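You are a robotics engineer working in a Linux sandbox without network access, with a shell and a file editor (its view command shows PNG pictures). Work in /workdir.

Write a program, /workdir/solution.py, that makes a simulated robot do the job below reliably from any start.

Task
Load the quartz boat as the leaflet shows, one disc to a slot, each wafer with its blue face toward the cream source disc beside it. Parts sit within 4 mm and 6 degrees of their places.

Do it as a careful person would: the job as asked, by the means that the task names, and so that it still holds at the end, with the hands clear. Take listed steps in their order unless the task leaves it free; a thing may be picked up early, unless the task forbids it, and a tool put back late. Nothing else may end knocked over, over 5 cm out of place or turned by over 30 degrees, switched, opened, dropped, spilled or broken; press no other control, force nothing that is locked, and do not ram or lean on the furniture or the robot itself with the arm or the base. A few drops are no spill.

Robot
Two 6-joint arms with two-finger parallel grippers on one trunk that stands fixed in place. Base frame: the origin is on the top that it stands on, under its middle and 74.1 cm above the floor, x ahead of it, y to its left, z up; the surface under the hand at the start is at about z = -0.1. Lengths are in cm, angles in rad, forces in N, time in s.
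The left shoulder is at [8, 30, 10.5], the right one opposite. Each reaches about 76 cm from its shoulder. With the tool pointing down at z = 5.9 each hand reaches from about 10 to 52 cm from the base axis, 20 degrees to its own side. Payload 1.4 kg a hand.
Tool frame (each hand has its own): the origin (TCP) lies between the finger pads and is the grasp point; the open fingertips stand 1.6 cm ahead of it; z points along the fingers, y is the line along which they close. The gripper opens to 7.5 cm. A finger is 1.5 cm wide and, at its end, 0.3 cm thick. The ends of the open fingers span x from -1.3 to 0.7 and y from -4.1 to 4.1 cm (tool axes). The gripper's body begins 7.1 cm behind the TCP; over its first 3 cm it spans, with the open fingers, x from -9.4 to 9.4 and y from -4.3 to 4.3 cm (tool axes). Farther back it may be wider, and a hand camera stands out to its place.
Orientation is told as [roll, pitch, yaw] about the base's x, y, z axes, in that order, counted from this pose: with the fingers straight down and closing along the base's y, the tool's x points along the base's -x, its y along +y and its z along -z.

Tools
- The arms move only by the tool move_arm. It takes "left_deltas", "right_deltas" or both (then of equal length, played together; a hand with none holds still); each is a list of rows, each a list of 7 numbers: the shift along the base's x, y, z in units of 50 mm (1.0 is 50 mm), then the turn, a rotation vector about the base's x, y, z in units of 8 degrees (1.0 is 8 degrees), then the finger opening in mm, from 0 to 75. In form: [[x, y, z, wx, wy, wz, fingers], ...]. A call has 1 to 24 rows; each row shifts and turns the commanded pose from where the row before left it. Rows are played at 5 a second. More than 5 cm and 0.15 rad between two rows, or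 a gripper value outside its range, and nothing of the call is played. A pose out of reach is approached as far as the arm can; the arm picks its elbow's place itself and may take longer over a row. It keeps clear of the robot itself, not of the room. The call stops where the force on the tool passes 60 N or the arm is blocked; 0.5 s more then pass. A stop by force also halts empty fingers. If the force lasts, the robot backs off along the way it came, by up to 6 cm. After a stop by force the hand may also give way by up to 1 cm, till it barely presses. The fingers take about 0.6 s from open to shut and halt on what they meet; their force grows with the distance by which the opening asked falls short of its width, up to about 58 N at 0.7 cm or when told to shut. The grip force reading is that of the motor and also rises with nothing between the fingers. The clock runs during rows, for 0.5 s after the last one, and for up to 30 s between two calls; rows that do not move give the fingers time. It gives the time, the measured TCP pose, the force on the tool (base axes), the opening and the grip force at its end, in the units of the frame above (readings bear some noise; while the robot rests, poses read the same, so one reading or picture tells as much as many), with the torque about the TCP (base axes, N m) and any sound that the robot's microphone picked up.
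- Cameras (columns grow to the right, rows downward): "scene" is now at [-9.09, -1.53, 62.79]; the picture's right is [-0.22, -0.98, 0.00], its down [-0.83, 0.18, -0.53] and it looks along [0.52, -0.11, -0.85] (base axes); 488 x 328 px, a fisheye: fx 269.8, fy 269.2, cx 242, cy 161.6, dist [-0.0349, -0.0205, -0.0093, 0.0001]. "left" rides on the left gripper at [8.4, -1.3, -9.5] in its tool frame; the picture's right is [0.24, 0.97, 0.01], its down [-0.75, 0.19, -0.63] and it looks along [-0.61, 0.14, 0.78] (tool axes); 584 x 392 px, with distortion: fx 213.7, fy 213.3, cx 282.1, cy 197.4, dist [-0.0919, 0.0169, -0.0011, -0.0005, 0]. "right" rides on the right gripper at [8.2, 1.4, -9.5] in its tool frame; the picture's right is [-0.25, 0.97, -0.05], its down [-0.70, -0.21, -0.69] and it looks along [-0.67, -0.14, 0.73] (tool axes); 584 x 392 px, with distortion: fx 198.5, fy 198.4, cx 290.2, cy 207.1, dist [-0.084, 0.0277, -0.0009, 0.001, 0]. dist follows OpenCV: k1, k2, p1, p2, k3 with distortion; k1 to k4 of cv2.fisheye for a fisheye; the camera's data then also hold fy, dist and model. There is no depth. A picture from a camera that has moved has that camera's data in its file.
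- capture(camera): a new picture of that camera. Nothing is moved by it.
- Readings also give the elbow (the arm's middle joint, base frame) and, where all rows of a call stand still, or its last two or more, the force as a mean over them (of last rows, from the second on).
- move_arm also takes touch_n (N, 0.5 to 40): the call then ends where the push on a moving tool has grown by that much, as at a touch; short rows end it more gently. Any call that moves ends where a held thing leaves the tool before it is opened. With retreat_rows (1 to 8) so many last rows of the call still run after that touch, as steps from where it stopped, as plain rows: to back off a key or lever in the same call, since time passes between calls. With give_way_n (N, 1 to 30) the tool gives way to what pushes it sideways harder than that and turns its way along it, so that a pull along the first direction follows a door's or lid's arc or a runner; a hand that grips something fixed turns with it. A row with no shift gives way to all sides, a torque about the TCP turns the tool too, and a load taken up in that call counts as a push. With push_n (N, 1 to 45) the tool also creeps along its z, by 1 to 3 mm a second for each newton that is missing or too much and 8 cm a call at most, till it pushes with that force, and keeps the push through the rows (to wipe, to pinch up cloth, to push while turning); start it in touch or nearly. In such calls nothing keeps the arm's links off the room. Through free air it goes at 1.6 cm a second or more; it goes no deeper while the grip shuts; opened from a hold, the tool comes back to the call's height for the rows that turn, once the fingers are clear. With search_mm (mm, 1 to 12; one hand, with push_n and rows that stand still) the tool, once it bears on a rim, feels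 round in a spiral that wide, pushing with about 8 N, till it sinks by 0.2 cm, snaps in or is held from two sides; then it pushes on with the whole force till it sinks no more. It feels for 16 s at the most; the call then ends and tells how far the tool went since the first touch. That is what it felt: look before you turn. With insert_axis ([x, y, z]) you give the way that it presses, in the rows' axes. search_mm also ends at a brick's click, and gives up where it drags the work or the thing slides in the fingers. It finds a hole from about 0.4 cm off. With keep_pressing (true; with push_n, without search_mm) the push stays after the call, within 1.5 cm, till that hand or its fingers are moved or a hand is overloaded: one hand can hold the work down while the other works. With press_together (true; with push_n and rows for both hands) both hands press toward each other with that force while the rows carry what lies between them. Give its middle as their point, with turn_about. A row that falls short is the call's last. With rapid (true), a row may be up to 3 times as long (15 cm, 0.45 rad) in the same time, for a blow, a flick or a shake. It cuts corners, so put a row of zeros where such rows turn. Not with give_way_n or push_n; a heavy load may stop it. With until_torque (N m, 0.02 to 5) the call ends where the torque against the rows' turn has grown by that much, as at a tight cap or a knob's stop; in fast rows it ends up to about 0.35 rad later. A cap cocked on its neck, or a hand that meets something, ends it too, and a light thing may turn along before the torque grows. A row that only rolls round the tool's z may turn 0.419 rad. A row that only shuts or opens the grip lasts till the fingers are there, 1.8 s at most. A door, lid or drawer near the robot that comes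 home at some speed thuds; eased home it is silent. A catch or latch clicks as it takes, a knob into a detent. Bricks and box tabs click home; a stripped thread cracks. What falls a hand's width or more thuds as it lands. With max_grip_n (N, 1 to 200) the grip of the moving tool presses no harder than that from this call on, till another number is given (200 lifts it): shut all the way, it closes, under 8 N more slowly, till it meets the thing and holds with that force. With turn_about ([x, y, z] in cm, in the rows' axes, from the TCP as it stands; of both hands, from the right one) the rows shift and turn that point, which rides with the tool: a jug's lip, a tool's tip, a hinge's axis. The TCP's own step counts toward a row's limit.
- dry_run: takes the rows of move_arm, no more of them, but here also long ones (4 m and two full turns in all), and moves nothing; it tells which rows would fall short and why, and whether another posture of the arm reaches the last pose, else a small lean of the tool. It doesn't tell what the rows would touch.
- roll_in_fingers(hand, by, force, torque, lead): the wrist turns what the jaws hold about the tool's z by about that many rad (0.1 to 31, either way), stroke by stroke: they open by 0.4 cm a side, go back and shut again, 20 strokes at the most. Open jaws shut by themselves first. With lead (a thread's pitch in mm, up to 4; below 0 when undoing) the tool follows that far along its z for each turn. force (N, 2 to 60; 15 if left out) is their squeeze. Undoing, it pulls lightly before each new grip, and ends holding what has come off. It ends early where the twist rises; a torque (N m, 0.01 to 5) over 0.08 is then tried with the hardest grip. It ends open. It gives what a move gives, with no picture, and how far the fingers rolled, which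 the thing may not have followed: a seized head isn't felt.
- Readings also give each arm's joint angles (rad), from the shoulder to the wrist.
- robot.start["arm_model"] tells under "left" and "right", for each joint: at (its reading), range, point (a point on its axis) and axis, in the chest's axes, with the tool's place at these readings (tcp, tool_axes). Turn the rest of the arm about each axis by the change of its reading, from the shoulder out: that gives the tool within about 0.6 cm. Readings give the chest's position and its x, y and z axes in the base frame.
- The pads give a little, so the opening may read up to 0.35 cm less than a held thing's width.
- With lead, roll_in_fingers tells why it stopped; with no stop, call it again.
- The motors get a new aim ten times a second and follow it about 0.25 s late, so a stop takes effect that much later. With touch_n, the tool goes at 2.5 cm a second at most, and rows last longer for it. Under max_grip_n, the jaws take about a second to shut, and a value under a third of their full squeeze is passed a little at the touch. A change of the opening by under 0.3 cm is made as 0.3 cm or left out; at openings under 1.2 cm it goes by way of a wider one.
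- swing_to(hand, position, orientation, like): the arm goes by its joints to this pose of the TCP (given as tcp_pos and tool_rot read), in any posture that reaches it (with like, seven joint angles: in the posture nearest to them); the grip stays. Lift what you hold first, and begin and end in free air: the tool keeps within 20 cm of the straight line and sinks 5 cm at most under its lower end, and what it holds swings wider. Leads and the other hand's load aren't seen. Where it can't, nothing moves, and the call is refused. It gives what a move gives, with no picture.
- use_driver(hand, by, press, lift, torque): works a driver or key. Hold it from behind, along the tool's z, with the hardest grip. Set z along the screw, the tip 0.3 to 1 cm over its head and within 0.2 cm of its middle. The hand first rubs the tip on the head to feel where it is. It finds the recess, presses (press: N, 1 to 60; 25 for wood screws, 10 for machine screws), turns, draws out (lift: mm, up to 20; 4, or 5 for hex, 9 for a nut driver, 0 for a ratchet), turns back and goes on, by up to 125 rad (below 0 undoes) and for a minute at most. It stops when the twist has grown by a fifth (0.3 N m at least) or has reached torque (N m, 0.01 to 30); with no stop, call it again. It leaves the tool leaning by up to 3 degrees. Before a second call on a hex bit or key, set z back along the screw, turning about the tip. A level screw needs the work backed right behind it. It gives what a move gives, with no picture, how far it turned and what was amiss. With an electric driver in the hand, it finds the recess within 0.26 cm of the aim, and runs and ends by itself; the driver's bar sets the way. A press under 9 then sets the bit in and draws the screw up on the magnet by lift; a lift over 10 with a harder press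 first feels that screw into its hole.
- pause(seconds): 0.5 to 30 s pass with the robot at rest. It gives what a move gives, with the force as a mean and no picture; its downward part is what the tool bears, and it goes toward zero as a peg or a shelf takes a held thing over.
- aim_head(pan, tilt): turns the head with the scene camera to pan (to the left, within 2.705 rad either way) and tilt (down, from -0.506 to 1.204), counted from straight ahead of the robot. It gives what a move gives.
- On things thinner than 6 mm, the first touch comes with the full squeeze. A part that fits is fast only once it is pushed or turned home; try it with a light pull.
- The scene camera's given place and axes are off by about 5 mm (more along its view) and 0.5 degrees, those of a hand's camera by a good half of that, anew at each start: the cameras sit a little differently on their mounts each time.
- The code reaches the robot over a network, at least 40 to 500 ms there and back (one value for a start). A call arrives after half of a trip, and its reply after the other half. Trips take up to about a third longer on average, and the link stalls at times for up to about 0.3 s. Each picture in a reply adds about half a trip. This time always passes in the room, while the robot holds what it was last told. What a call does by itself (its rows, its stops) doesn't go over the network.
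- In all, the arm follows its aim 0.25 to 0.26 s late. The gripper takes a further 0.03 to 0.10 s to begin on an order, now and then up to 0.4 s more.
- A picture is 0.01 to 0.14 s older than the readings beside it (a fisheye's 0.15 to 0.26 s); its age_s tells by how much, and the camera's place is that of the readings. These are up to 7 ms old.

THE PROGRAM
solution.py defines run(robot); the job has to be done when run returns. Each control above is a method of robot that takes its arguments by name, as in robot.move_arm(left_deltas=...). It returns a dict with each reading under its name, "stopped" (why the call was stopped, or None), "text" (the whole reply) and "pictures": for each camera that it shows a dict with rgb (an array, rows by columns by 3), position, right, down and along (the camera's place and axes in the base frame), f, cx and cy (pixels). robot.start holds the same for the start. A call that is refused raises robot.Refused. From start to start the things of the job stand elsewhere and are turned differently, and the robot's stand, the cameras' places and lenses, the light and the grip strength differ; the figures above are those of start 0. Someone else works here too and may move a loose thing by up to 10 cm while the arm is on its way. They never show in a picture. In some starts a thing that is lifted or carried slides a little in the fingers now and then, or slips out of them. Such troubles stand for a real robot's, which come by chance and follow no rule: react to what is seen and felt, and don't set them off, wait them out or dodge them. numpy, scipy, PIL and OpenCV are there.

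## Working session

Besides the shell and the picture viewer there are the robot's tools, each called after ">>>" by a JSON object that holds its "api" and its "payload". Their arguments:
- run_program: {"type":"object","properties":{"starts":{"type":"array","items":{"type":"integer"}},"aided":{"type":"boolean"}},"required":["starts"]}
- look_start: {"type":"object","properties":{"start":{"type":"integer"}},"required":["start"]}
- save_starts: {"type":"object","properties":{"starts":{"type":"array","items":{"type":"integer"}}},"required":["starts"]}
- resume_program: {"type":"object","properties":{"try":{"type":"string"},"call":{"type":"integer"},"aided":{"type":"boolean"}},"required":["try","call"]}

Start 0 reads:
clock: 0.0
left_tcp_pos: [39.57, 29.68, 11.34]
left_tool_rot: [-0.003, 0.031, 0.0]
left_wrist_force: [0.4, 0.0, 0.3]
left_ft_torque: [0.01, 0.0, -0.03]
left_width: 7.5
left_grasp_force: 0.0
left_joint angles: [0.007, 0.45, 0.0, 1.321, 1.4, 1.567, 0.007]
left_elbow: [19.51, 29.89, 34.29]
right_tcp_pos: [39.74, -29.67, 12.0]
right_tool_rot: [0.004, 0.031, 0.002]
right_wrist_force: [-0.2, 0.5, -0.4]
right_ft_torque: [-0.01, -0.04, 0.02]
right_width: 7.5
right_grasp_force: 0.0
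right_joint angles: [0.007, 0.461, 0.0, 1.283, 1.431, 1.567, 0.005]
right_elbow: [19.69, -29.89, 34.18]
chest position: [0.01, -0.01, 10.5]
chest axes: [[1.0, 0.0, 0.0], [0.0, 1.0, 0.0], [0.0, 0.0, 1.0]]
head pan, tilt: [-0.216, 1.012]
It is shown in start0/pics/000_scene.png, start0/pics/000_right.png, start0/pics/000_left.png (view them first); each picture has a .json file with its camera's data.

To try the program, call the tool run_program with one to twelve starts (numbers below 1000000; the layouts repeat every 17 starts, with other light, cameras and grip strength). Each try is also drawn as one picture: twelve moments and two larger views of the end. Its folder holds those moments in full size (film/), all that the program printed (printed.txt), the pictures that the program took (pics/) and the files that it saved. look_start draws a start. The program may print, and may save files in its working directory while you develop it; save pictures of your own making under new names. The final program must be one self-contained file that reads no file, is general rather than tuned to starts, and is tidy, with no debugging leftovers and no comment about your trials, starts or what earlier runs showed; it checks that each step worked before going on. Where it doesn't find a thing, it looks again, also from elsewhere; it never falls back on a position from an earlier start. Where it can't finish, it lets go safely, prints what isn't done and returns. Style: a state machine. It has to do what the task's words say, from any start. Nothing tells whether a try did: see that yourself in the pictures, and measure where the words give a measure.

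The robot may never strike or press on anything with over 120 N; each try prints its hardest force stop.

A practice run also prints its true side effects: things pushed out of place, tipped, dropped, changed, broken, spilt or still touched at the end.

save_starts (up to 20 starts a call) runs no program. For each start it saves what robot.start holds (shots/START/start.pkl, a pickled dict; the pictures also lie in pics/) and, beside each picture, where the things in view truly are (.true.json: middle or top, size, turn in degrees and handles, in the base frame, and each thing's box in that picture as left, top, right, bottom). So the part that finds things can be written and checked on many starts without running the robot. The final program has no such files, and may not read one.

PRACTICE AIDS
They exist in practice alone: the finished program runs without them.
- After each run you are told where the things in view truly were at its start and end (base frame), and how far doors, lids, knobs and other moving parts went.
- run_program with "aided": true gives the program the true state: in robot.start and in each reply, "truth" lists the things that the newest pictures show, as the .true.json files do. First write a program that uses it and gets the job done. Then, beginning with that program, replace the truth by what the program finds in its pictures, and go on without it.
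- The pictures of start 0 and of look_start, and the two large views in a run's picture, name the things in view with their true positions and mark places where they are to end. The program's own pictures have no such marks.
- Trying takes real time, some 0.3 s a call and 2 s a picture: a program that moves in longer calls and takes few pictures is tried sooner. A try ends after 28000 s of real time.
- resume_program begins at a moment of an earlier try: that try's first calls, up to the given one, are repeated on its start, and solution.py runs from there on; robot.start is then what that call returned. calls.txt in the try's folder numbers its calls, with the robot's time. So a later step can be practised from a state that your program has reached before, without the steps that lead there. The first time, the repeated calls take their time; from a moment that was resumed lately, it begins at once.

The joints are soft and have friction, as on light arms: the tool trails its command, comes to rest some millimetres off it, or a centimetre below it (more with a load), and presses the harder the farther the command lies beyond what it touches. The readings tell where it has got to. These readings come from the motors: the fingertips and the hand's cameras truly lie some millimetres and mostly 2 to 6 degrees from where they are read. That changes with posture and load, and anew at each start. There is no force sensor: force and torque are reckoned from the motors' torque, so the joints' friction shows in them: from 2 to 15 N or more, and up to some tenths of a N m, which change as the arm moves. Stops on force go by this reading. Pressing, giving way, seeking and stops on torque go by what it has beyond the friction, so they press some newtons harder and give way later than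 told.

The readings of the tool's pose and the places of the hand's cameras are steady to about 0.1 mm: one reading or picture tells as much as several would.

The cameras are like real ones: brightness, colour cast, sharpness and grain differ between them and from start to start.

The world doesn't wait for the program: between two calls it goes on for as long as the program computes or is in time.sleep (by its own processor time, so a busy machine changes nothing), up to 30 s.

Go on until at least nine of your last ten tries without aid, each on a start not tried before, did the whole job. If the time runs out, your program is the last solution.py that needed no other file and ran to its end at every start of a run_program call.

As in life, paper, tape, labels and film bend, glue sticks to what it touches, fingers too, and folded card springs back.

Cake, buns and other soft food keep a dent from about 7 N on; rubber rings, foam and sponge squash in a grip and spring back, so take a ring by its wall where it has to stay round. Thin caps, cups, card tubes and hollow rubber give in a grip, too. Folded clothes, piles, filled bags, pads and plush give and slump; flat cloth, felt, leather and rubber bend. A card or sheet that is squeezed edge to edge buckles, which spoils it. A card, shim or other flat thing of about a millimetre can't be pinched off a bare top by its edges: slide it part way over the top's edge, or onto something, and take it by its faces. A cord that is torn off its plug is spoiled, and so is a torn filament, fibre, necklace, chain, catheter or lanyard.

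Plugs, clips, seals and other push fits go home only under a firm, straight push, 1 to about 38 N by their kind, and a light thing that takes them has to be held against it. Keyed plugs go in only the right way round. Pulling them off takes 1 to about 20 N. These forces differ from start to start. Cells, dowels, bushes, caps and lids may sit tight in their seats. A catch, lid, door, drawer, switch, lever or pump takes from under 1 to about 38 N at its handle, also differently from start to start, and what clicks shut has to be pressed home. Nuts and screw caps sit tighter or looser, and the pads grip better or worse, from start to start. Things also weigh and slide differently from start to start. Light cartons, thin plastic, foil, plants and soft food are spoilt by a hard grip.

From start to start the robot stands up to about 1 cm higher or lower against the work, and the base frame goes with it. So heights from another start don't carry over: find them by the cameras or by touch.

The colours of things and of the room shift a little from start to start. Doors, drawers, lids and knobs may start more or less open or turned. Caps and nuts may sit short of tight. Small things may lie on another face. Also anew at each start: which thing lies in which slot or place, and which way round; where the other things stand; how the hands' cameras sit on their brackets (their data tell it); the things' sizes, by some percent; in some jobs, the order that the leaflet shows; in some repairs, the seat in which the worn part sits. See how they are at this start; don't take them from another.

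```bash
cd /workdir; ls -laR . | head -50; cat start0/pics/*.json; nproc; free -g; python3 -V
```

```text
.:
total 16
drwxr-xr-x  4 agent agent 4096 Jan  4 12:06 .
drwxr-xr-x 22 root  root  4096 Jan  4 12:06 ..
drwxr-xr-x  2 agent agent 4096 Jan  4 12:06 pics
drwxr-xr-x  3 agent agent 4096 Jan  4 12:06 start0

./pics:
total 8
drwxr-xr-x 2 agent agent 4096 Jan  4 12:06 .
drwxr-xr-x 4 agent agent 4096 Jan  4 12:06 ..

./start0:
total 12
drwxr-xr-x 3 agent agent 4096 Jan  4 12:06 .
drwxr-xr-x 4 agent agent 4096 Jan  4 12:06 ..
drwxr-xr-x 2 agent agent 4096 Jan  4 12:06 pics

./start0/pics:
total 984
drwxr-xr-x 2 agent agent   4096 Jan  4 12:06 .
drwxr-xr-x 3 agent agent   4096 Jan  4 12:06 ..
-rw-r--r-- 1 agent agent    276 Jan  1  1970 000_left.json
-rw-r--r-- 1 agent agent 347472 Jan  1  1970 000_left.png
-rw-r--r-- 1 agent agent    272 Jan  1  1970 000_right.json
-rw-r--r-- 1 agent agent 352510 Jan  1  1970 000_right.png
-rw-r--r-- 1 agent agent    273 Jan  1  1970 000_scene.json
-rw-r--r-- 1 agent agent 279545 Jan  1  1970 000_scene.png
{"position": [31.64, 28.36, 21.11], "right": [-0.2371, 0.9715, -0.0057], "down": [0.7743, 0.1925, 0.6028], "along": [0.5867, 0.1385, -0.7978], "f": 213.7, "cx": 282.1, "cy": 197.4, "fy": 213.3, "dist": [-0.0919, 0.0169, -0.0011, -0.0005, 0], "model": "radial", "age_s": 0.043}{"position": [31.74, -28.34, 21.71], "right": [0.2498, 0.9674, 0.0424], "down": [0.718, -0.2144, 0.6621], "along": [0.6497, -0.1349, -0.7482], "f": 198.5, "cx": 290.2, "cy": 207.1, "fy": 198.4, "dist": [-0.084, 0.0277, -0.0009, 0.001, 0], "model": "radial", "age_s": 0.03}{"position": [-9.09, -1.53, 62.79], "right": [-0.2156, -0.9765, 0.0], "down": [-0.8281, 0.1828, -0.5299], "along": [0.5175, -0.1142, -0.848], "f": 269.8, "cx": 242.0, "cy": 161.6, "fy": 269.2, "dist":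 [-0.0349, -0.0205, -0.0093, 0.0001], "model": "fisheye", "age_s": 0.225}2
               total        used        free      shared  buff/cache   available
Mem:               3           0           3           0           0           3
Swap:              0           0           0
Python 3.13.15
```

View /workdir/start0/pics/000_scene.png

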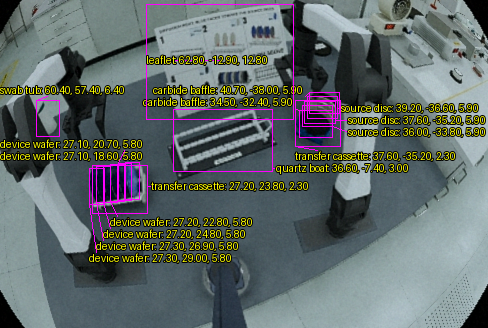

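View /workdir/start0/pics/000_right.png

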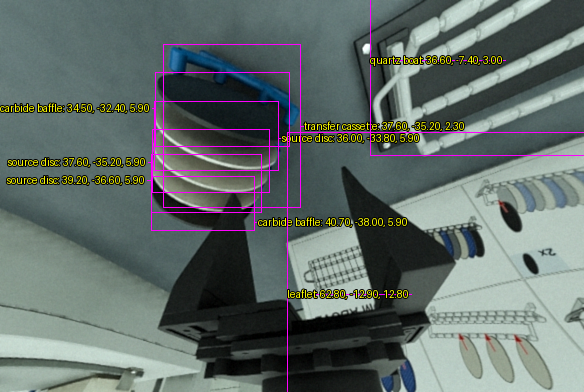

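View /workdir/start0/pics/000_left.png

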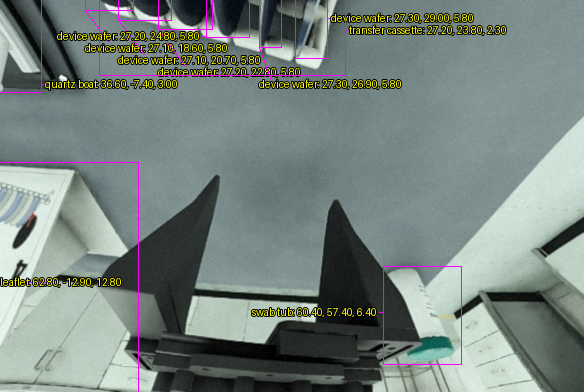

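>>> {"api": "save_starts", "payload": {"starts": [0,1,2,3,4,5,6,7,8,9,10,11,12,13,14,15,16]}}

```text
shots/0: start.pkl, pics/000_scene.true.json, pics/000_right.true.json, pics/000_left.true.json
shots/1: start.pkl, pics/000_scene.true.json, pics/000_right.true.json, pics/000_left.true.json
shots/2: start.pkl, pics/000_scene.true.json, pics/000_right.true.json, pics/000_left.true.json
shots/3: start.pkl, pics/000_scene.true.json, pics/000_right.true.json, pics/000_left.true.json
shots/4: start.pkl, 
shots/5: start.pkl, pics/000_scene.true.json, pics/000_right.true.json, pics/000_left.true.json
shots/6: start.pkl, pics/000_scene.true.json, pics/000_right.true.json, pics/000_left.true.json
shots/7: start.pkl, pics/000_scene.true.json, pics/000_right.true.json, pics/000_left.true.json
shots/8: start.pkl, pics/000_scene.true.json, pics/000_right.true.json, pics/000_left.true.json
shots/9: start.pkl, pics/000_scene.true.json, pics/000_right.true.json, pics/000_left.true.json
shots/10: start.pkl, pics/000_scene.true.json, pics/000_right.true.json, pics/000_left.true.json
shots/11: start.pkl, pics/000_scene.true.json, pics/000_right.true.json, pics/000_left.true.json
shots/12: start.pkl, pics/000_scene.true.json, pics/000_right.true.json, pics/000_left.true.json
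shots/13: start.pkl, pics/000_scene.true.json, pics/000_right.true.json, pics/000_left.true.json
shots/14: start.pkl, pics/000_scene.true.json, pics/000_right.true.json, pics/000_left.true.json
shots/15: start.pkl, pics/000_scene.true.json, pics/000_right.true.json, pics/000_left.true.json
shots/16: start.pkl, pics/000_scene.true.json, pics/000_right.true.json, pics/000_left.true.json
```

>>> {"api": "look_start", "payload": {"start": 1}}

```text
clock: 0.0
left_tcp_pos: [39.63, 29.66, 11.32]
left_tool_rot: [-0.005, 0.028, -0.002]
left_wrist_force: [0.5, -0.1, 0.1]
left_ft_torque: [0.0, 0.01, 0.01]
left_width: 7.49
left_grasp_force: 0.1
left_joint angles: [0.007, 0.45, 0.0, 1.323, 1.396, 1.566, 0.005]
left_elbow: [19.5, 29.91, 34.31]
right_tcp_pos: [18.8, -62.71, 11.8]
right_tool_rot: [-0.005, -0.002, -0.004]
right_wrist_force: [0.4, 0.5, 0.4]
right_ft_torque: [-0.04, 0.0, 0.01]
right_width: 7.49
right_grasp_force: 0.1
right_joint angles: [-1.086, 0.374, 0.0, 1.407, 1.356, 1.573, -1.082]
right_elbow: [11.4, -40.32, 35.1]
chest position: [0.0, -0.0, 10.5]
chest axes: [[1.0, 0.0, 0.0], [0.0, 1.0, 0.0], [0.0, 0.0, 1.0]]
head pan, tilt: [-0.55, 1.178]
pictures: runs/002_start1/pics/000_scene.png, runs/002_start1/pics/000_right.png, runs/002_start1/pics/000_left.png
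```

```bash
cd /workdir; ls -R shots/0 shots/4; cat shots/0/pics/000_scene.true.json; python3 -c "
import pickle
d=pickle.load(open('shots/0/start.pkl','rb'))
for k,v in d.items():
    if k!='pictures': print(k,repr(v))
for c,p in d['pictures'].items():
    print(c,{k:(v if k!='rgb' else v.shape) for k,v in p.items()})
d=pickle.load(open('shots/4/start.pkl','rb'))
for k,v in d.items():
    if k!='pictures': print(k,repr(v))
print(d['pictures'].keys())
"; pip list 2>/dev/null
```

```text
shots/0:
pics
start.pkl

shots/0/pics:
000_left.json
000_left.png
000_left.true.json
000_right.json
000_right.png
000_right.true.json
000_scene.json
000_scene.png
000_scene.true.json

shots/4:
pics
start.pkl

shots/4/pics:
000_left.json
000_left.png
000_right.json
000_right.png
000_scene.json
000_scene.png
{"time_s": 0.0, "things": [{"name": "carbide baffle", "centre": [40.7, -38.0, 5.9], "size": [9.5, 9.5, 0.3], "yaw": 48.0, "tilt": 90, "foot_top_z": [1.2, 10.7], "box": [309, 92, 339, 113]}, {"name": "device wafer", "centre": [27.1, 18.6, 5.8], "size": [9.5, 9.3, 0.1], "yaw": -1.0, "tilt": 90, "foot_top_z": [1.2, 10.4], "box": [125, 162, 139, 199]}, {"name": "source disc", "centre": [39.2, -36.6, 5.9], "size": [9.5, 9.5, 0.2], "yaw": 48.0, "tilt": 90, "foot_top_z": [1.2, 10.7], "box": [307, 96, 337, 118]}, {"name": "device wafer", "centre": [27.1, 20.7, 5.8], "size": [9.5, 9.3, 0.1], "yaw": -1.0, "tilt": 90, "foot_top_z": [1.2, 10.4], "box": [118, 163, 131, 200]}, {"name": "device wafer", "centre": [27.2, 22.8, 5.8], "size": [9.5, 9.3, 0.1], "yaw": -1.0, "tilt": 90, "foot_top_z": [1.2, 10.4], "box": [110, 164, 124, 201]}, {"name": "source disc", "centre": [37.6, -35.2, 5.9], "size": [9.5, 9.5, 0.2], "yaw": 48.0, "tilt": 90, "foot_top_z": [1.2, 10.7], "box": [304, 101, 335, 123]}, {"name":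 "device wafer", "centre": [27.2, 24.8, 5.8], "size": [9.5, 9.3, 0.1], "yaw": -1.0, "tilt": 90, "foot_top_z": [1.2, 10.4], "box": [103, 165, 117, 202]}, {"name": "device wafer", "centre": [27.3, 26.9, 5.8], "size": [9.5, 9.3, 0.1], "yaw": -1.0, "tilt": 90, "foot_top_z": [1.2, 10.4], "box": [96, 166, 110, 202]}, {"name": "source disc", "centre": [36.0, -33.8, 5.9], "size": [9.5, 9.5, 0.2], "yaw": 48.0, "tilt": 90, "foot_top_z": [1.2, 10.7], "box": [302, 105, 332, 126]}, {"name": "device wafer", "centre": [27.3, 29.0, 5.8], "size": [9.5, 9.3, 0.1], "yaw": -1.0, "tilt": 90, "foot_top_z": [1.2, 10.4], "box": [89, 168, 104, 204]}, {"name": "carbide baffle", "centre": [34.5, -32.4, 5.9], "size": [9.5, 9.5, 0.3], "yaw": 48.0, "tilt": 90, "foot_top_z": [1.2, 10.7], "box": [299, 110, 332, 137]}, {"name": "transfer cassette", "centre": [37.6, -35.2, 2.3], "size": [12.2, 10.6, 4.8], "yaw": -42.0, "tilt": 0, "foot_top_z": [-0.1, 4.7], "box": [295, 100, 340, 146]}, {"name": "transfer cassette", "centre": [27.2, 23.8, 2.3], "size": [14.3, 10.6, 4.8], "yaw": -91.0, "tilt": 0, "foot_top_z": [-0.1, 4.7], "box": [92, 165, 147, 213]}, {"name": "quartz boat", "centre": [36.6, -7.4, 3.0], "size": [27.9, 10.6, 4.8], "yaw": -79.0, "tilt": 0, "foot_top_z": [0.6, 5.4], "box": [173, 109, 272, 171]}, {"name": "leaflet", "centre": [62.8, -12.9, 12.8], "size": [40.8, 18.7, 25.8], "yaw": -80.0, "tilt": 0, "foot_top_z": [-0.1, 25.7], "box": [146, 4, 293, 119]}, {"name": "swab tub", "centre": [60.4, 57.4, 6.4], "size": [6.4, 6.4, 13.0], "yaw": -137.0, "tilt": 0, "foot_top_z": [-0.1, 12.9], "box": [36, 100, 59, 136]}]}stopped None
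text 'clock: 0.0\nleft_tcp_pos: [39.57, 29.68, 11.34]\nleft_tool_rot: [-0.003, 0.031, 0.0]\nleft_wrist_force: [0.4, 0.0, 0.3]\nleft_ft_torque: [0.01, 0.0, -0.03]\nleft_width: 7.5\nleft_grasp_force: 0.0\nleft_joint angles: [0.007, 0.45, 0.0, 1.321, 1.4, 1.567, 0.007]\nleft_elbow: [19.51, 29.89, 34.29]\nright_tcp_pos: [39.74, -29.67, 12.0]\nright_tool_rot: [0.004, 0.031, 0.002]\nright_wrist_force: [-0.2, 0.5, -0.4]\nright_ft_torque: [-0.01, -0.04, 0.02]\nright_width: 7.5\nright_grasp_force: 0.0\nright_joint angles: [0.007, 0.461, 0.0, 1.283, 1.431, 1.567, 0.005]\nright_elbow: [19.69, -29.89, 34.18]\nchest position: [0.01, -0.01, 10.5]\nchest axes: [[1.0, 0.0, 0.0], [0.0, 1.0, 0.0], [0.0, 0.0, 1.0]]\nhead pan, tilt: [-0.216, 1.012]'
clock 0.0
left_tcp_pos [39.57, 29.68, 11.34]
left_tool_rot [-0.003, 0.031, 0.0]
left_wrist_force [0.4, 0.0, 0.3]
left_ft_torque [0.01, 0.0, -0.03]
left_width 7.5
left_grasp_force 0.0
left_joint angles [0.007, 0.45, 0.0, 1.321, 1.4, 1.567, 0.007]
left_elbow [19.51, 29.89, 34.29]
right_tcp_pos [39.74, -29.67, 12.0]
right_tool_rot [0.004, 0.031, 0.002]
right_wrist_force [-0.2, 0.5, -0.4]
right_ft_torque [-0.01, -0.04, 0.02]
right_width 7.5
right_grasp_force 0.0
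right_joint angles [0.007, 0.461, 0.0, 1.283, 1.431, 1.567, 0.005]
right_elbow [19.69, -29.89, 34.18]
chest position [0.01, -0.01, 10.5]
chest axes [[1.0, 0.0, 0.0], [0.0, 1.0, 0.0], [0.0, 0.0, 1.0]]
head pan, tilt [-0.216, 1.012]
arm_model {'left': {'at': [0.00698, 0.45082, 0.0, 1.32191, 1.4001, 1.56731, 0.00646], 'range': [[-2.58309, 3.01942], [-1.53589, 2.05949], [0.0, 0.0], [0.03491, 3.05433], [-1.53589, 1.53589], [0.03491, 3.10669], [-2.05949, 2.05949]], 'point': [[6.0, 30.0, -4.09], [8.0, 29.98, 0.0], [8.0, 29.98, 0.0], [19.5, 29.9, 23.77], [44.71, 29.73, 24.73], [48.42, 29.71, 17.21], [44.36, 29.72, 13.8]], 'axis': [[0.0, 0.0, -1.0], [0.0069, 1.0, 0.0], [0.0, 0.0, 0.0], [0.0069, 1.0, 0.0], [0.0069, 1.0, 0.0], [0.9995, -0.0069, -0.0313], [0.0313, 0.0033, 0.9995]], 'slides': [False, False, False, False, False, False, False], 'tcp': [39.56, 29.68, 0.85], 'tool_axes': [[-0.9995, 0.0004, 0.0313], [0.0003, 1.0, -0.0033], [-0.0313, -0.0033, -0.9995]]}, 'right': {'at': [0.00768, 0.46024, 0.0, 1.28299, 1.4303, 1.56731, 0.00559], 'range': [[-2.58309, 3.01942], [-1.53589, 2.05949], [0.0, 0.0], [0.03491, 3.05433], [-1.53589, 1.53589], [0.03491, 3.10669], [-2.05949, 2.05949]], 'point': [[6.0, -30.0, -4.09], [8.0, -29.98, 0.0], [8.0, -29.98, 0.0], [19.72, -29.89, 23.66], [44.89, -29.7, 25.37], [48.6, -29.67, 17.84], [44.54, -29.69, 14.44]], 'axis': [[0.0, 0.0, 1.0], [-0.0077, 1.0, 0.0], [0.0, 0.0, 0.0], [-0.0077, 1.0, 0.0], [-0.0077, 1.0, 0.0], [-0.9995, -0.0077, 0.0319], [-0.0319, 0.0032, -0.9995]], 'slides': [False, False, False, False, False, False, False], 'tcp': [39.73, -29.66, 1.49], 'tool_axes': [[-0.9995, -0.0022, 0.0319], [-0.0021, 1.0, 0.0033], [-0.0319, 0.0032, -0.9995]]}}
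scene {'position': array([-9.09, -1.53, 62.79]), 'right': array([-0.2156, -0.9765,  0.    ]), 'down': array([-0.8281,  0.1828, -0.5299]), 'along': array([ 0.5175, -0.1142, -0.848 ]), 'f': 269.8, 'cx': 242.0, 'cy': 161.6, 'fy': 269.2, 'dist': array([-0.0349, -0.0205, -0.0093,  0.0001]), 'model': 'fisheye', 'age_s': 0.225, 'rgb': (328, 488, 3)}
right {'position': array([ 31.74, -28.34,  21.71]), 'right': array([0.2498, 0.9674, 0.0424]), 'down': array([ 0.718 , -0.2144,  0.6621]), 'along': array([ 0.6497, -0.1349, -0.7482]), 'f': 198.5, 'cx': 290.2, 'cy': 207.1, 'fy': 198.4, 'dist': array([-0.084 ,  0.0277, -0.0009,  0.001 ,  0.    ]), 'model': 'radial', 'age_s': 0.03, 'rgb': (392, 584, 3)}
left {'position': array([31.64, 28.36, 21.11]), 'right': array([-0.2371,  0.9715, -0.0057]), 'down': array([0.7743, 0.1925, 0.6028]), 'along': array([ 0.5867,  0.1385, -0.7978]), 'f': 213.7, 'cx': 282.1, 'cy': 197.4, 'fy': 213.3, 'dist': array([-0.0919,  0.0169, -0.0011, -0.0005,  0.    ]), 'model': 'radial', 'age_s': 0.043, 'rgb': (392, 584, 3)}
stopped None
text 'clock: 0.0\nleft_tcp_pos: [39.89, 29.69, 11.77]\nleft_tool_rot: [-0.003, 0.016, 0.0]\nleft_wrist_force: [-0.7, -1.1, 1.1]\nleft_ft_torque: [-0.01, 0.04, -0.01]\nleft_width: 7.49\nleft_grasp_force: 0.0\nleft_joint angles: [0.007, 0.45, 0.0, 1.304, 1.405, 1.567, 0.007]\nleft_elbow: [19.5, 29.9, 34.3]\nright_tcp_pos: [39.74, -29.66, 12.06]\nright_tool_rot: [0.003, 0.031, 0.0]\nright_wrist_force: [0.1, 0.7, 0.0]\nright_ft_torque: [0.01, 0.0, -0.04]\nright_width: 7.49\nright_grasp_force: 0.1\nright_joint angles: [0.007, 0.459, 0.0, 1.281, 1.431, 1.567, 0.007]\nright_elbow: [19.7, -29.91, 34.2]\nchest position: [0.01, 0.02, 10.5]\nchest axes: [[1.0, 0.0, 0.0], [0.0, 1.0, 0.0], [0.0, 0.0, 1.0]]\nhead pan, tilt: [0.08, 1.009]'
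clock 0.0
left_tcp_pos [39.89, 29.69, 11.77]
left_tool_rot [-0.003, 0.016, 0.0]
left_wrist_force [-0.7, -1.1, 1.1]
left_ft_torque [-0.01, 0.04, -0.01]
left_width 7.49
left_grasp_force 0.0
left_joint angles [0.007, 0.45, 0.0, 1.304, 1.405, 1.567, 0.007]
left_elbow [19.5, 29.9, 34.3]
right_tcp_pos [39.74, -29.66, 12.06]
right_tool_rot [0.003, 0.031, 0.0]
right_wrist_force [0.1, 0.7, 0.0]
right_ft_torque [0.01, 0.0, -0.04]
right_width 7.49
right_grasp_force 0.1
right_joint angles [0.007, 0.459, 0.0, 1.281, 1.431, 1.567, 0.007]
right_elbow [19.7, -29.91, 34.2]
chest position [0.01, 0.02, 10.5]
chest axes [[1.0, 0.0, 0.0], [0.0, 1.0, 0.0], [0.0, 0.0, 1.0]]
head pan, tilt [0.08, 1.009]
arm_model {'left': {'at': [0.00663, 0.45012, 0.0, 1.30324, 1.40447, 1.56783, 0.00698], 'range': [[-2.58309, 3.01942], [-1.53589, 2.05949], [0.0, 0.0], [0.03491, 3.05433], [-1.53589, 1.53589], [0.03491, 3.10669], [-2.05949, 2.05949]], 'point': [[6.0, 30.0, -4.09], [8.0, 29.98, 0.0], [8.0, 29.98, 0.0], [19.49, 29.91, 23.77], [44.67, 29.74, 25.23], [48.5, 29.72, 17.77], [44.49, 29.73, 14.3]], 'axis': [[0.0, 0.0, -1.0], [0.0067, 1.0, 0.0], [0.0, 0.0, 0.0], [0.0067, 1.0, 0.0], [0.0067, 1.0, 0.0], [0.9999, -0.0067, -0.0161], [0.0161, 0.0029, 0.9999]], 'slides': [False, False, False, False, False, False, False], 'tcp': [39.88, 29.69, 1.27], 'tool_axes': [[-0.9999, -0.0003, 0.0161], [-0.0004, 1.0, -0.0029], [-0.0161, -0.0029, -0.9999]]}, 'right': {'at': [0.00681, 0.45972, 0.0, 1.28125, 1.43134, 1.56678, 0.00646], 'range': [[-2.58309, 3.01942], [-1.53589, 2.05949], [0.0, 0.0], [0.03491, 3.05433], [-1.53589, 1.53589], [0.03491, 3.10669], [-2.05949, 2.05949]], 'point': [[6.0, -30.0, -4.09], [8.0, -29.98, 0.0], [8.0, -29.98, 0.0], [19.71, -29.91, 23.66], [44.87, -29.74, 25.43], [48.59, -29.71, 17.91], [44.54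, -29.73, 14.5]], 'axis': [[0.0, 0.0, 1.0], [-0.0067, 1.0, 0.0], [0.0, 0.0, 0.0], [-0.0067, 1.0, 0.0], [-0.0067, 1.0, 0.0], [-0.9995, -0.0067, 0.0308], [-0.0308, 0.0038, -0.9995]], 'slides': [False, False, False, False, False, False, False], 'tcp': [39.74, -29.68, 1.54], 'tool_axes': [[-0.9995, -0.0003, 0.0308], [-0.0002, 1.0, 0.0038], [-0.0308, 0.0038, -0.9995]]}}
dict_keys(['scene', 'right', 'left'])
```

View /workdir/runs/002_start1/pics/000_scene.png

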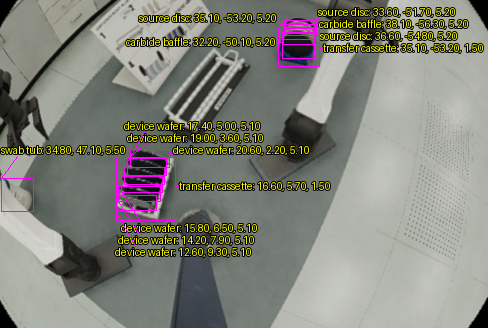

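```bash
cd /workdir; mkdir -p tmp; cat > tmp/mont.py <<'E'
import pickle,json,os,numpy as np,cv2
ims=[]
for s in range(17):
    d=pickle.load(open(f'shots/{s}/start.pkl','rb'))
    im=d['pictures']['scene']['rgb'][:,:,::-1].copy()
    cv2.putText(im,str(s),(5,25),0,0.9,(0,255,255),2)
    ims.append(im)
    print('==',s,d['head pan, tilt'],d['left_tcp_pos'],d['right_tcp_pos'],d['pictures']['scene']['position'],d['pictures']['scene']['f'],im.shape, d['pictures']['left']['rgb'].shape,d['pictures']['left']['f'],d['pictures']['right']['f'])
    p=f'shots/{s}/pics/000_scene.true.json'
    if os.path.exists(p):
        seen=set()
        for t in json.load(open(p))['things']:
            if t['name'] in seen and t['name']!='transfer cassette': continue
            seen.add(t['name'])
            print('   ',t['name'],t.get('centre'),t['size'],t['yaw'],t['tilt'],t['foot_top_z'])
ims.append(np.zeros_like(ims[0]))
for k in range(2):
    cv2.imwrite(f'tmp/m{k}.png',np.vstack([np.hstack(ims[k*9+i*3:k*9+i*3+3]) for i in range(3)]))
E
python3 tmp/mont.py; python3 -c "
import importlib
for m in ['numpy','scipy','cv2','PIL','matplotlib','torch','sklearn','numba','mujoco','jax','skimage']:
    try:
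        x=importlib.import_module(m);print(m,x.__version__)
    except Exception as e: print(m,'no')
"; which gcc g++ cc clang
```

```text
== 0 [-0.216, 1.012] [39.57, 29.68, 11.34] [39.74, -29.67, 12.0] [-9.09 -1.53 62.79] 269.8 (328, 488, 3) (392, 584, 3) 213.7 198.5
    carbide baffle [40.7, -38.0, 5.9] [9.5, 9.5, 0.3] 48.0 90 [1.2, 10.7]
    device wafer [27.1, 18.6, 5.8] [9.5, 9.3, 0.1] -1.0 90 [1.2, 10.4]
    source disc [39.2, -36.6, 5.9] [9.5, 9.5, 0.2] 48.0 90 [1.2, 10.7]
    transfer cassette [37.6, -35.2, 2.3] [12.2, 10.6, 4.8] -42.0 0 [-0.1, 4.7]
    transfer cassette [27.2, 23.8, 2.3] [14.3, 10.6, 4.8] -91.0 0 [-0.1, 4.7]
    quartz boat [36.6, -7.4, 3.0] [27.9, 10.6, 4.8] -79.0 0 [0.6, 5.4]
    leaflet [62.8, -12.9, 12.8] [40.8, 18.7, 25.8] -80.0 0 [-0.1, 25.7]
    swab tub [60.4, 57.4, 6.4] [6.4, 6.4, 13.0] -137.0 0 [-0.1, 12.9]
== 1 [-0.55, 1.178] [39.63, 29.66, 11.32] [18.8, -62.71, 11.8] [-10.98  -3.07  61.72] 264.7 (328, 488, 3) (392, 584, 3) 318.5 189.7
    carbide baffle [38.1, -56.3, 5.2] [9.7, 9.7, 0.3] 44.0 90 [0.4, 10.1]
    device wafer [20.6, 2.2, 5.1] [9.7, 9.5, 0.1] 48.0 90 [0.4, 9.8]
    source disc [36.6, -54.8, 5.2] [9.7, 9.7, 0.2] 44.0 90 [0.4, 10.1]
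    swab tub [34.8, 47.1, 5.5] [6.8, 6.8, 13.0] -69.0 0 [-1.0, 12.0]
    transfer cassette [35.1, -53.2, 1.5] [12.5, 10.8, 4.9] -46.0 0 [-1.0, 4.0]
    transfer cassette [16.6, 5.7, 1.5] [14.6, 10.8, 4.9] -42.0 0 [-1.0, 4.0]
== 2 [0.007, 0.953] [39.67, 29.67, 13.01] [39.73, -29.71, 12.05] [-8.550e+00  5.000e-02  6.322e+01] 268.6 (328, 488, 3) (392, 584, 3) 186.4 204.5
    carbide baffle [27.0, -21.5, 5.8] [10.0, 9.9, 0.3] -32.0 90 [0.9, 10.8]
    device wafer [36.5, 33.4, 5.7] [10.0, 9.7, 0.1] -48.0 90 [0.8, 10.6]
    source disc [28.1, -19.7, 5.8] [10.0, 9.9, 0.2] -32.0 90 [0.9, 10.8]
    transfer cassette [40.6, 37.2, 2.0] [15.0, 11.1, 5.0] -138.0 0 [-0.5, 4.5]
    transfer cassette [29.3, -17.8, 2.0] [12.8, 11.1, 5.0] -122.0 0 [-0.5, 4.5]
    quartz boat [34.5, 8.3, 2.8] [29.2, 11.1, 5.0] -105.0 0 [0.3, 5.3]
    wafer carrier [51.6, -52.6, 0.2] [12.2, 12.2, 1.5] -102.0 0 [-0.5, 1.0]
    leaflet [59.7, -8.2, 12.9] [42.6, 19.5, 26.9] -109.0 0 [-0.5, 26.4]
== 3 [0.384, 1.201] [19.05, 62.69, 10.65] [39.77, -29.67, 11.83] [-10.69   2.14  61.59] 263.7 (328, 488, 3) (392, 584, 3) 194.7 197.3
    carbide baffle [23.5, -10.4, 5.4] [9.5, 9.5, 0.3] 32.0 90 [0.7, 10.1]
    device wafer [21.3, 40.1, 5.3] [9.5, 9.3, 0.1] 26.0 90 [0.6, 9.9]
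    source disc [22.4, -8.7, 5.4] [9.5, 9.5, 0.2] 32.0 90 [0.7, 10.1]
    transfer cassette [19.0, 44.8, 1.7] [14.3, 10.6, 4.8] -64.0 0 [-0.7, 4.1]
    transfer cassette [21.3, -6.9, 1.7] [12.2, 10.6, 4.8] -58.0 0 [-0.7, 4.1]
numpy 2.3.5
scipy 1.16.1
cv2 4.12.0
PIL 12.3.0
matplotlib no
torch no
sklearn no
numba no
mujoco 3.10.0
jax no
skimage noTraceback (most recent call last):
  File "/workdir/tmp/mont.py", line 15, in <module>
    print('   ',t['name'],t.get('centre'),t['size'],t['yaw'],t['tilt'],t['foot_top_z'])
                                          ~^^^^^^^^
KeyError: 'size'
which: no gcc in (/usr/local/sbin:/usr/local/bin:/usr/sbin:/usr/bin:/sbin:/bin)
which: no g++ in (/usr/local/sbin:/usr/local/bin:/usr/sbin:/usr/bin:/sbin:/bin)
which: no cc in (/usr/local/sbin:/usr/local/bin:/usr/sbin:/usr/bin:/sbin:/bin)
which: no clang in (/usr/local/sbin:/usr/local/bin:/usr/sbin:/usr/bin:/sbin:/bin)
```

View /workdir/tmp/m0.png

```text
The path /workdir/tmp/m0.png does not exist. Please provide a valid path.
```

View /workdir/tmp/m1.png

```text
The path /workdir/tmp/m1.png does not exist. Please provide a valid path.
```

```bash
cd /workdir; sed -i "s/print('   ',t\['name'\].*/print('   ',{k:v for k,v in t.items() if k not in('box',)}.values())/" tmp/mont.py; python3 tmp/mont.py | sed 's/dict_values//' | grep -v -e 'source disc' -e 'carbide' | tail -n +22
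```

```text
    (['transfer cassette', [19.0, 44.8, 1.7], [14.3, 10.6, 4.8], -64.0, 0, [-0.7, 4.1]])
    (['transfer cassette', [21.3, -6.9, 1.7], [12.2, 10.6, 4.8], -58.0, 0, [-0.7, 4.1]])
    (['cleanroom wipe', [36.0, -61.1, 11.4], [[30.6, -70.0, 11.4], [44.7, -66.1, 11.9], [41.5, -51.9, 11.4], [27.2, -55.6, 11.4]], 11.9, [[41.5, -51.9, 11.4], [27.2, -55.6, 11.4], [30.6, -70.0, 11.4], [44.7, -66.1, 11.9]], 1.0])
    (['wafer carrier', [73.5, -27.9, 0.1], [12.0, 12.0, 1.6], -76.0, 0, [-0.7, 0.9]])
    (['swab tub', [52.5, 86.2, 6.2], [6.9, 6.9, 13.7], -57.0, 0, [-0.7, 13.1]])
== 4 [0.08, 1.009] [39.89, 29.69, 11.77] [39.74, -29.66, 12.06] [-8.93  0.56 62.81] 250.9 (328, 488, 3) (392, 584, 3) 197.3 199.6
== 5 [-0.003, 0.771] [39.72, 29.64, 11.28] [39.82, -29.7, 11.94] [-7.550e+00 -2.000e-02  6.467e+01] 278.6 (328, 488, 3) (392, 584, 3) 195.6 224.2
    (['device wafer', [36.8, 26.3, 4.9], [9.4, 9.1, 0.1], 21.0, 90, [0.4, 9.5]])
    (['transfer cassette', [35.0, 31.1, 1.4], [14.1, 10.4, 4.7], -69.0, 0, [-0.9, 3.8]])
    (['transfer cassette', [32.4, -34.3, 1.4], [12.0, 10.4, 4.7], -125.0, 0, [-0.9, 3.8]])
    (['quartz boat', [36.3, -4.2, 2.2], [27.5, 10.4, 4.7], -93.0, 0, [-0.2, 4.6]])
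    (['leaflet', [63.1, 0.3, 11.6], [39.7, 18.2, 25.1], -82.0, 0, [-0.9, 24.1]])
    (['wafer carrier', [65.9, -60.2, -0.2], [11.1, 11.1, 1.4], -90.0, 0, [-0.9, 0.5]])
== 6 [-0.164, 0.654] [39.94, 29.68, 11.79] [39.81, -29.71, 12.04] [-7.18 -1.46 65.69] 276.4 (328, 488, 3) (392, 584, 3) 211.3 225.8
    (['device wafer', [22.7, 24.4, 5.1], [9.6, 9.3, 0.1], -34.0, 90, [0.5, 9.8]])
    (['transfer cassette', [37.0, -33.1, 1.6], [12.3, 10.7, 4.8], -78.0, 0, [-0.9, 4.0]])
    (['transfer cassette', [25.6, 28.8, 1.6], [14.4, 10.7, 4.8], -124.0, 0, [-0.9, 4.0]])
    (['quartz boat', [32.4, -3.8, 2.3], [28.1, 10.7, 4.8], -95.0, 0, [-0.1, 4.7]])
    (['leaflet', [54.7, 1.4, 12.7], [43.0, 19.7, 27.2], -90.0, 0, [-0.9, 26.3]])
    (['wafer carrier', [59.8, -60.9, -0.1], [11.5, 11.5, 1.6], -92.0, 0, [-0.9, 0.7]])
== 7 [0.323, 0.571] [39.5, 29.68, 11.35] [39.79, -29.66, 12.03] [-7.25  2.92 66.45] 263.4 (328, 488, 3) (392, 584, 3) 204.5 215.9
    (['device wafer', [11.1, 49.5, 5.8], [9.3, 9.1, 0.1], -29.0, 90, [1.2, 10.3]])
    (['quartz boat', [31.3, 26.7, 3.1], [27.3, 10.4, 4.7], -83.0, 0, [0.7, 5.4]])
    (['leaflet', [55.8, 30.2, 12.7], [40.2, 18.4, 25.4], -92.0, 0, [0.0, 25.4]])
    (['transfer cassette', [40.9, -5.6, 2.3], [11.9, 10.4, 4.7], -107.0, 0, [0.0, 4.7]])
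    (['cleanroom wipe', [30.0, -53.9, 12.0], [[24.0, -62.3, 12.0], [38.4, -59.5, 12.6], [36.2, -45.1, 12.0], [21.7, -47.8, 12.1]], 12.6, [[36.2, -45.1, 12.0], [21.7, -47.8, 12.1], [24.0, -62.3, 12.0], [38.4, -59.5, 12.6]], 1.0])
    (['wafer carrier', [69.9, -23.5, 0.7], [11.4, 11.4, 1.6], -80.0, 0, [0.0, 1.5]])
== 8 [-0.059, 1.201] [39.74, 29.68, 10.67] [39.72, -29.71, 12.11] [-10.29  -0.33  61.59] 255.9 (328, 488, 3) (392, 584, 3) 227.6 263.6
    (['device wafer', [19.9, 15.1, 5.1], [9.7, 9.4, 0.1], -27.0, 90, [0.3, 9.8]])
    (['transfer cassette', [40.3, -32.3, 1.5], [12.4, 10.8, 4.9], -90.0, 0, [-1.0, 3.9]])
    (['transfer cassette', [22.3, 19.8, 1.5], [14.5, 10.8, 4.9], -117.0, 0, [-1.0, 3.9]])
    (['quartz boat', [38.6, -8.5, 2.2], [28.4, 10.8, 4.9], -84.0, 0, [-0.2, 4.7]])
    (['leaflet', [57.4, 5.7, 12.7], [43.3, 19.8, 27.3], -83.0, 0, [-1.0, 26.3]])
    (['swab tub', [66.9, 56.4, 6.4], [5.9, 5.9, 14.8], -120.0, 0, [-1.0, 13.8]])
== 9 [-0.768, 0.967] [39.69, 29.7, 11.37] [18.81, -62.75, 12.05] [-10.7   -5.12  63.12] 251.2 (328, 488, 3) (392, 584, 3) 193.6 215.4
    (['device wafer', [20.3, 4.2, 5.5], [9.2, 9.0, 0.1], 0.0, 90, [1.0, 10.0]])
    (['transfer cassette', [31.0, -44.1, 2.1], [11.9, 10.3, 4.7], -139.0, 0, [-0.2, 4.4]])
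    (['transfer cassette', [20.4, 9.3, 2.1], [13.9, 10.3, 4.7], -90.0, 0, [-0.2, 4.4]])
    (['cleanroom wipe', [8.5, -95.2, 11.8], [[0.4, -101.6, 11.8], [15.0, -102.9, 12.3], [16.9, -88.4, 11.8], [2.2, -87.0, 11.9]], 12.3, [[16.9, -88.4, 11.8], [2.2, -87.0, 11.9], [0.4, -101.6, 11.8], [15.0, -102.9, 12.3]], 1.0])
    (['swab tub', [74.2, 36.2, 7.0], [5.9, 5.9, 14.5], -48.0, 0, [-0.2, 14.2]])
    (['wafer carrier', [55.2, -76.9, 0.4], [11.7, 11.7, 1.4], -96.0, 180, [-0.2, 1.1]])
== 10 [0.443, 1.105] [20.15, 52.16, 12.13] [39.99, -29.72, 12.68] [-10.19   2.76  62.16] 268.8 (328, 488, 3) (392, 584, 3) 206.2 201.7
    (['device wafer', [42.7, 46.3, 5.6], [9.5, 9.2, 0.1], 23.0, 90, [1.0, 10.2]])
    (['transfer cassette', [40.6, 51.2, 2.1], [14.2, 10.5, 4.8], -67.0, 0, [-0.3, 4.5]])
    (['transfer cassette', [29.9, -11.0, 2.1], [12.1, 10.5, 4.8], -88.0, 0, [-0.3, 4.5]])
    (['wafer carrier', [63.3, -39.5, 0.4], [11.8, 11.8, 1.5], -92.0, 0, [-0.3, 1.2]])
    (['quartz boat', [36.4, 17.8, 2.9], [27.8, 10.5, 4.8], -95.0, 0, [0.5, 5.2]])
    (['cleanroom wipe', [17.9, -60.6, 11.8], [[10.2, -67.5, 11.8], [24.9, -67.9, 12.3], [25.8, -53.3, 11.8], [11.0, -52.8, 11.8]], 12.3, [[25.8, -53.3, 11.8], [11.0, -52.8, 11.8], [10.2, -67.5, 11.8], [24.9, -67.9, 12.3]], 1.0])
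== 11 [0.215, 0.555] [39.78, 29.69, 11.14] [39.76, -29.66, 11.98] [-6.95  1.98 66.59] 262.6 (328, 488, 3) (392, 584, 3) 186.7 203.7
    (['device wafer', [35.9, 14.7, 5.4], [9.6, 9.4, 0.1], 31.0, 90, [0.7, 10.2]])
    (['transfer cassette', [45.2, -33.9, 1.9], [12.4, 10.7, 4.9], -67.0, 0, [-0.6, 4.3]])
    (['transfer cassette', [33.2, 19.3, 1.9], [14.5, 10.7, 4.9], -59.0, 0, [-0.6, 4.3]])
    (['quartz boat', [34.5, -5.7, 2.6], [28.3, 10.7, 4.9], -85.0, 0, [0.2, 5.1]])
    (['leaflet', [62.9, -8.3, 12.4], [41.0, 18.8, 25.9], -89.0, 0, [-0.6, 25.3]])
    (['swab tub', [64.8, 57.9, 6.4], [6.7, 6.7, 13.9], -120.0, 0, [-0.6, 13.3]])
== 12 [-0.188, 0.902] [26.1, 47.43, 11.18] [39.73, -29.71, 11.87] [-8.38 -1.46 63.61] 264.7 (328, 488, 3) (392, 584, 3) 205.3 184.5
    (['device wafer', [24.4, 29.4, 5.9], [9.7, 9.5, 0.1], 3.0, 90, [1.2, 10.6]])
    (['transfer cassette', [38.6, -19.4, 2.3], [12.4, 10.8, 4.9], -126.0, 0, [-0.2, 4.8]])
    (['transfer cassette', [24.1, 34.8, 2.3], [14.6, 10.8, 4.9], -87.0, 0, [-0.2, 4.8]])
    (['wafer carrier', [62.0, -44.1, 0.6], [11.1, 11.1, 1.6], -85.0, 0, [-0.2, 1.5]])
    (['quartz boat', [28.3, 9.4, 3.1], [28.5, 10.8, 4.9], -88.0, 0, [0.6, 5.5]])
    (['leaflet', [53.4, 18.4, 12.2], [39.0, 17.9, 24.6], -94.0, 0, [-0.2, 24.5]])
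== 13 [-0.34, 1.011] [39.68, 29.68, 11.83] [39.61, -29.71, 12.23] [-9.31 -2.37 62.81] 265.5 (328, 488, 3) (392, 584, 3) 196.0 191.6
    (['device wafer', [40.7, 12.2, 5.7], [9.4, 9.1, 0.1], 3.0, 90, [1.2, 10.3]])
    (['transfer cassette', [32.9, -38.5, 2.2], [12.0, 10.4, 4.7], -92.0, 0, [-0.1, 4.6]])
    (['transfer cassette', [40.4, 17.3, 2.2], [14.1, 10.4, 4.7], -87.0, 0, [-0.1, 4.6]])
    (['quartz boat', [28.6, -9.5, 3.0], [27.5, 10.4, 4.7], -105.0, 0, [0.6, 5.3]])
    (['leaflet', [55.8, -4.6, 12.5], [40.0, 18.3, 25.2], -112.0, 0, [-0.1, 25.1]])
    (['swab tub', [77.7, 39.0, 6.3], [6.6, 6.6, 12.8], -153.0, 0, [-0.1, 12.7]])
== 14 [-0.18, 1.079] [39.76, 29.66, 10.43] [18.69, -62.63, 11.92] [-9.49 -1.18 62.33] 281.2 (328, 488, 3) (392, 584, 3) 210.6 209.7
    (['device wafer', [33.2, 13.9, 5.6], [9.9, 9.6, 0.1], -25.0, 90, [0.8, 10.4]])
    (['transfer cassette', [35.5, 18.9, 1.9], [14.9, 11.0, 5.0], -115.0, 0, [-0.6, 4.4]])
    (['transfer cassette', [32.4, -43.8, 1.9], [12.7, 11.0, 5.0], -116.0, 0, [-0.6, 4.4]])
    (['swab tub', [60.1, 48.3, 6.7], [6.3, 6.3, 14.5], -48.0, 0, [-0.6, 14.0]])
    (['cleanroom wipe', [24.8, -95.5, 11.5], [[18.3, -103.5, 11.5], [32.9, -101.5, 12.0], [31.4, -87.0, 11.5], [16.7, -88.9, 11.5]], 12.0, [[31.4, -87.0, 11.5], [16.7, -88.9, 11.5], [18.3, -103.5, 11.5], [32.9, -101.5, 12.0]], 1.0])
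== 15 [0.148, 1.201] [39.76, 29.74, 12.26] [39.97, -29.84, 12.63] [-10.34   0.84  61.59] 276.7 (328, 488, 3) (392, 584, 3) 179.6 216.9
    (['device wafer', [26.8, 14.1, 5.9], [9.7, 9.5, 0.1], -10.0, 90, [1.1, 10.6]])
    (['transfer cassette', [39.7, -37.9, 2.2], [12.5, 10.8, 4.9], -87.0, 0, [-0.2, 4.7]])
    (['transfer cassette', [27.7, 19.3, 2.2], [14.7, 10.8, 4.9], -100.0, 0, [-0.2, 4.7]])
    (['quartz boat', [33.5, -9.4, 3.0], [28.6, 10.8, 4.9], -83.0, 0, [0.6, 5.5]])
    (['swab tub', [60.4, 54.1, 6.4], [6.4, 6.4, 13.2], -135.0, 0, [-0.2, 13.0]])
    (['leaflet', [62.6, 1.3, 13.8], [44.4, 20.4, 28.1], -86.0, 0, [-0.2, 27.9]])
== 16 [-0.518, 1.201] [39.41, 29.63, 11.33] [18.76, -62.79, 11.92] [-11.03  -2.84  61.59] 259.0 (328, 488, 3) (392, 584, 3) 219.3 224.7
    (['device wafer', [28.7, 14.4, 5.1], [9.5, 9.2, 0.1], -33.0, 90, [0.4, 9.7]])
    (['transfer cassette', [31.6, 18.8, 1.5], [14.3, 10.5, 4.8], -123.0, 0, [-0.9, 3.9]])
    (['transfer cassette', [36.5, -41.0, 1.5], [12.2, 10.5, 4.8], -123.0, 0, [-0.9, 3.9]])
    (['cleanroom wipe', [20.2, -92.0, 11.2], [[12.7, -99.2, 11.2], [27.4, -99.1, 11.7], [27.8, -84.4, 11.2], [13.1, -84.4, 11.2]], 11.7, [[27.8, -84.4, 11.2], [13.1, -84.4, 11.2], [12.7, -99.2, 11.2], [27.4, -99.1, 11.7]], 1.0])
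    (['swab tub', [74.5, 44.0, 6.3], [6.7, 6.7, 14.4], -99.0, 0, [-0.9, 13.5]])
    (['quartz boat', [36.0, -13.0, 2.3], [27.8, 10.5, 4.8], -93.0, 0, [-0.1, 4.7]])
```

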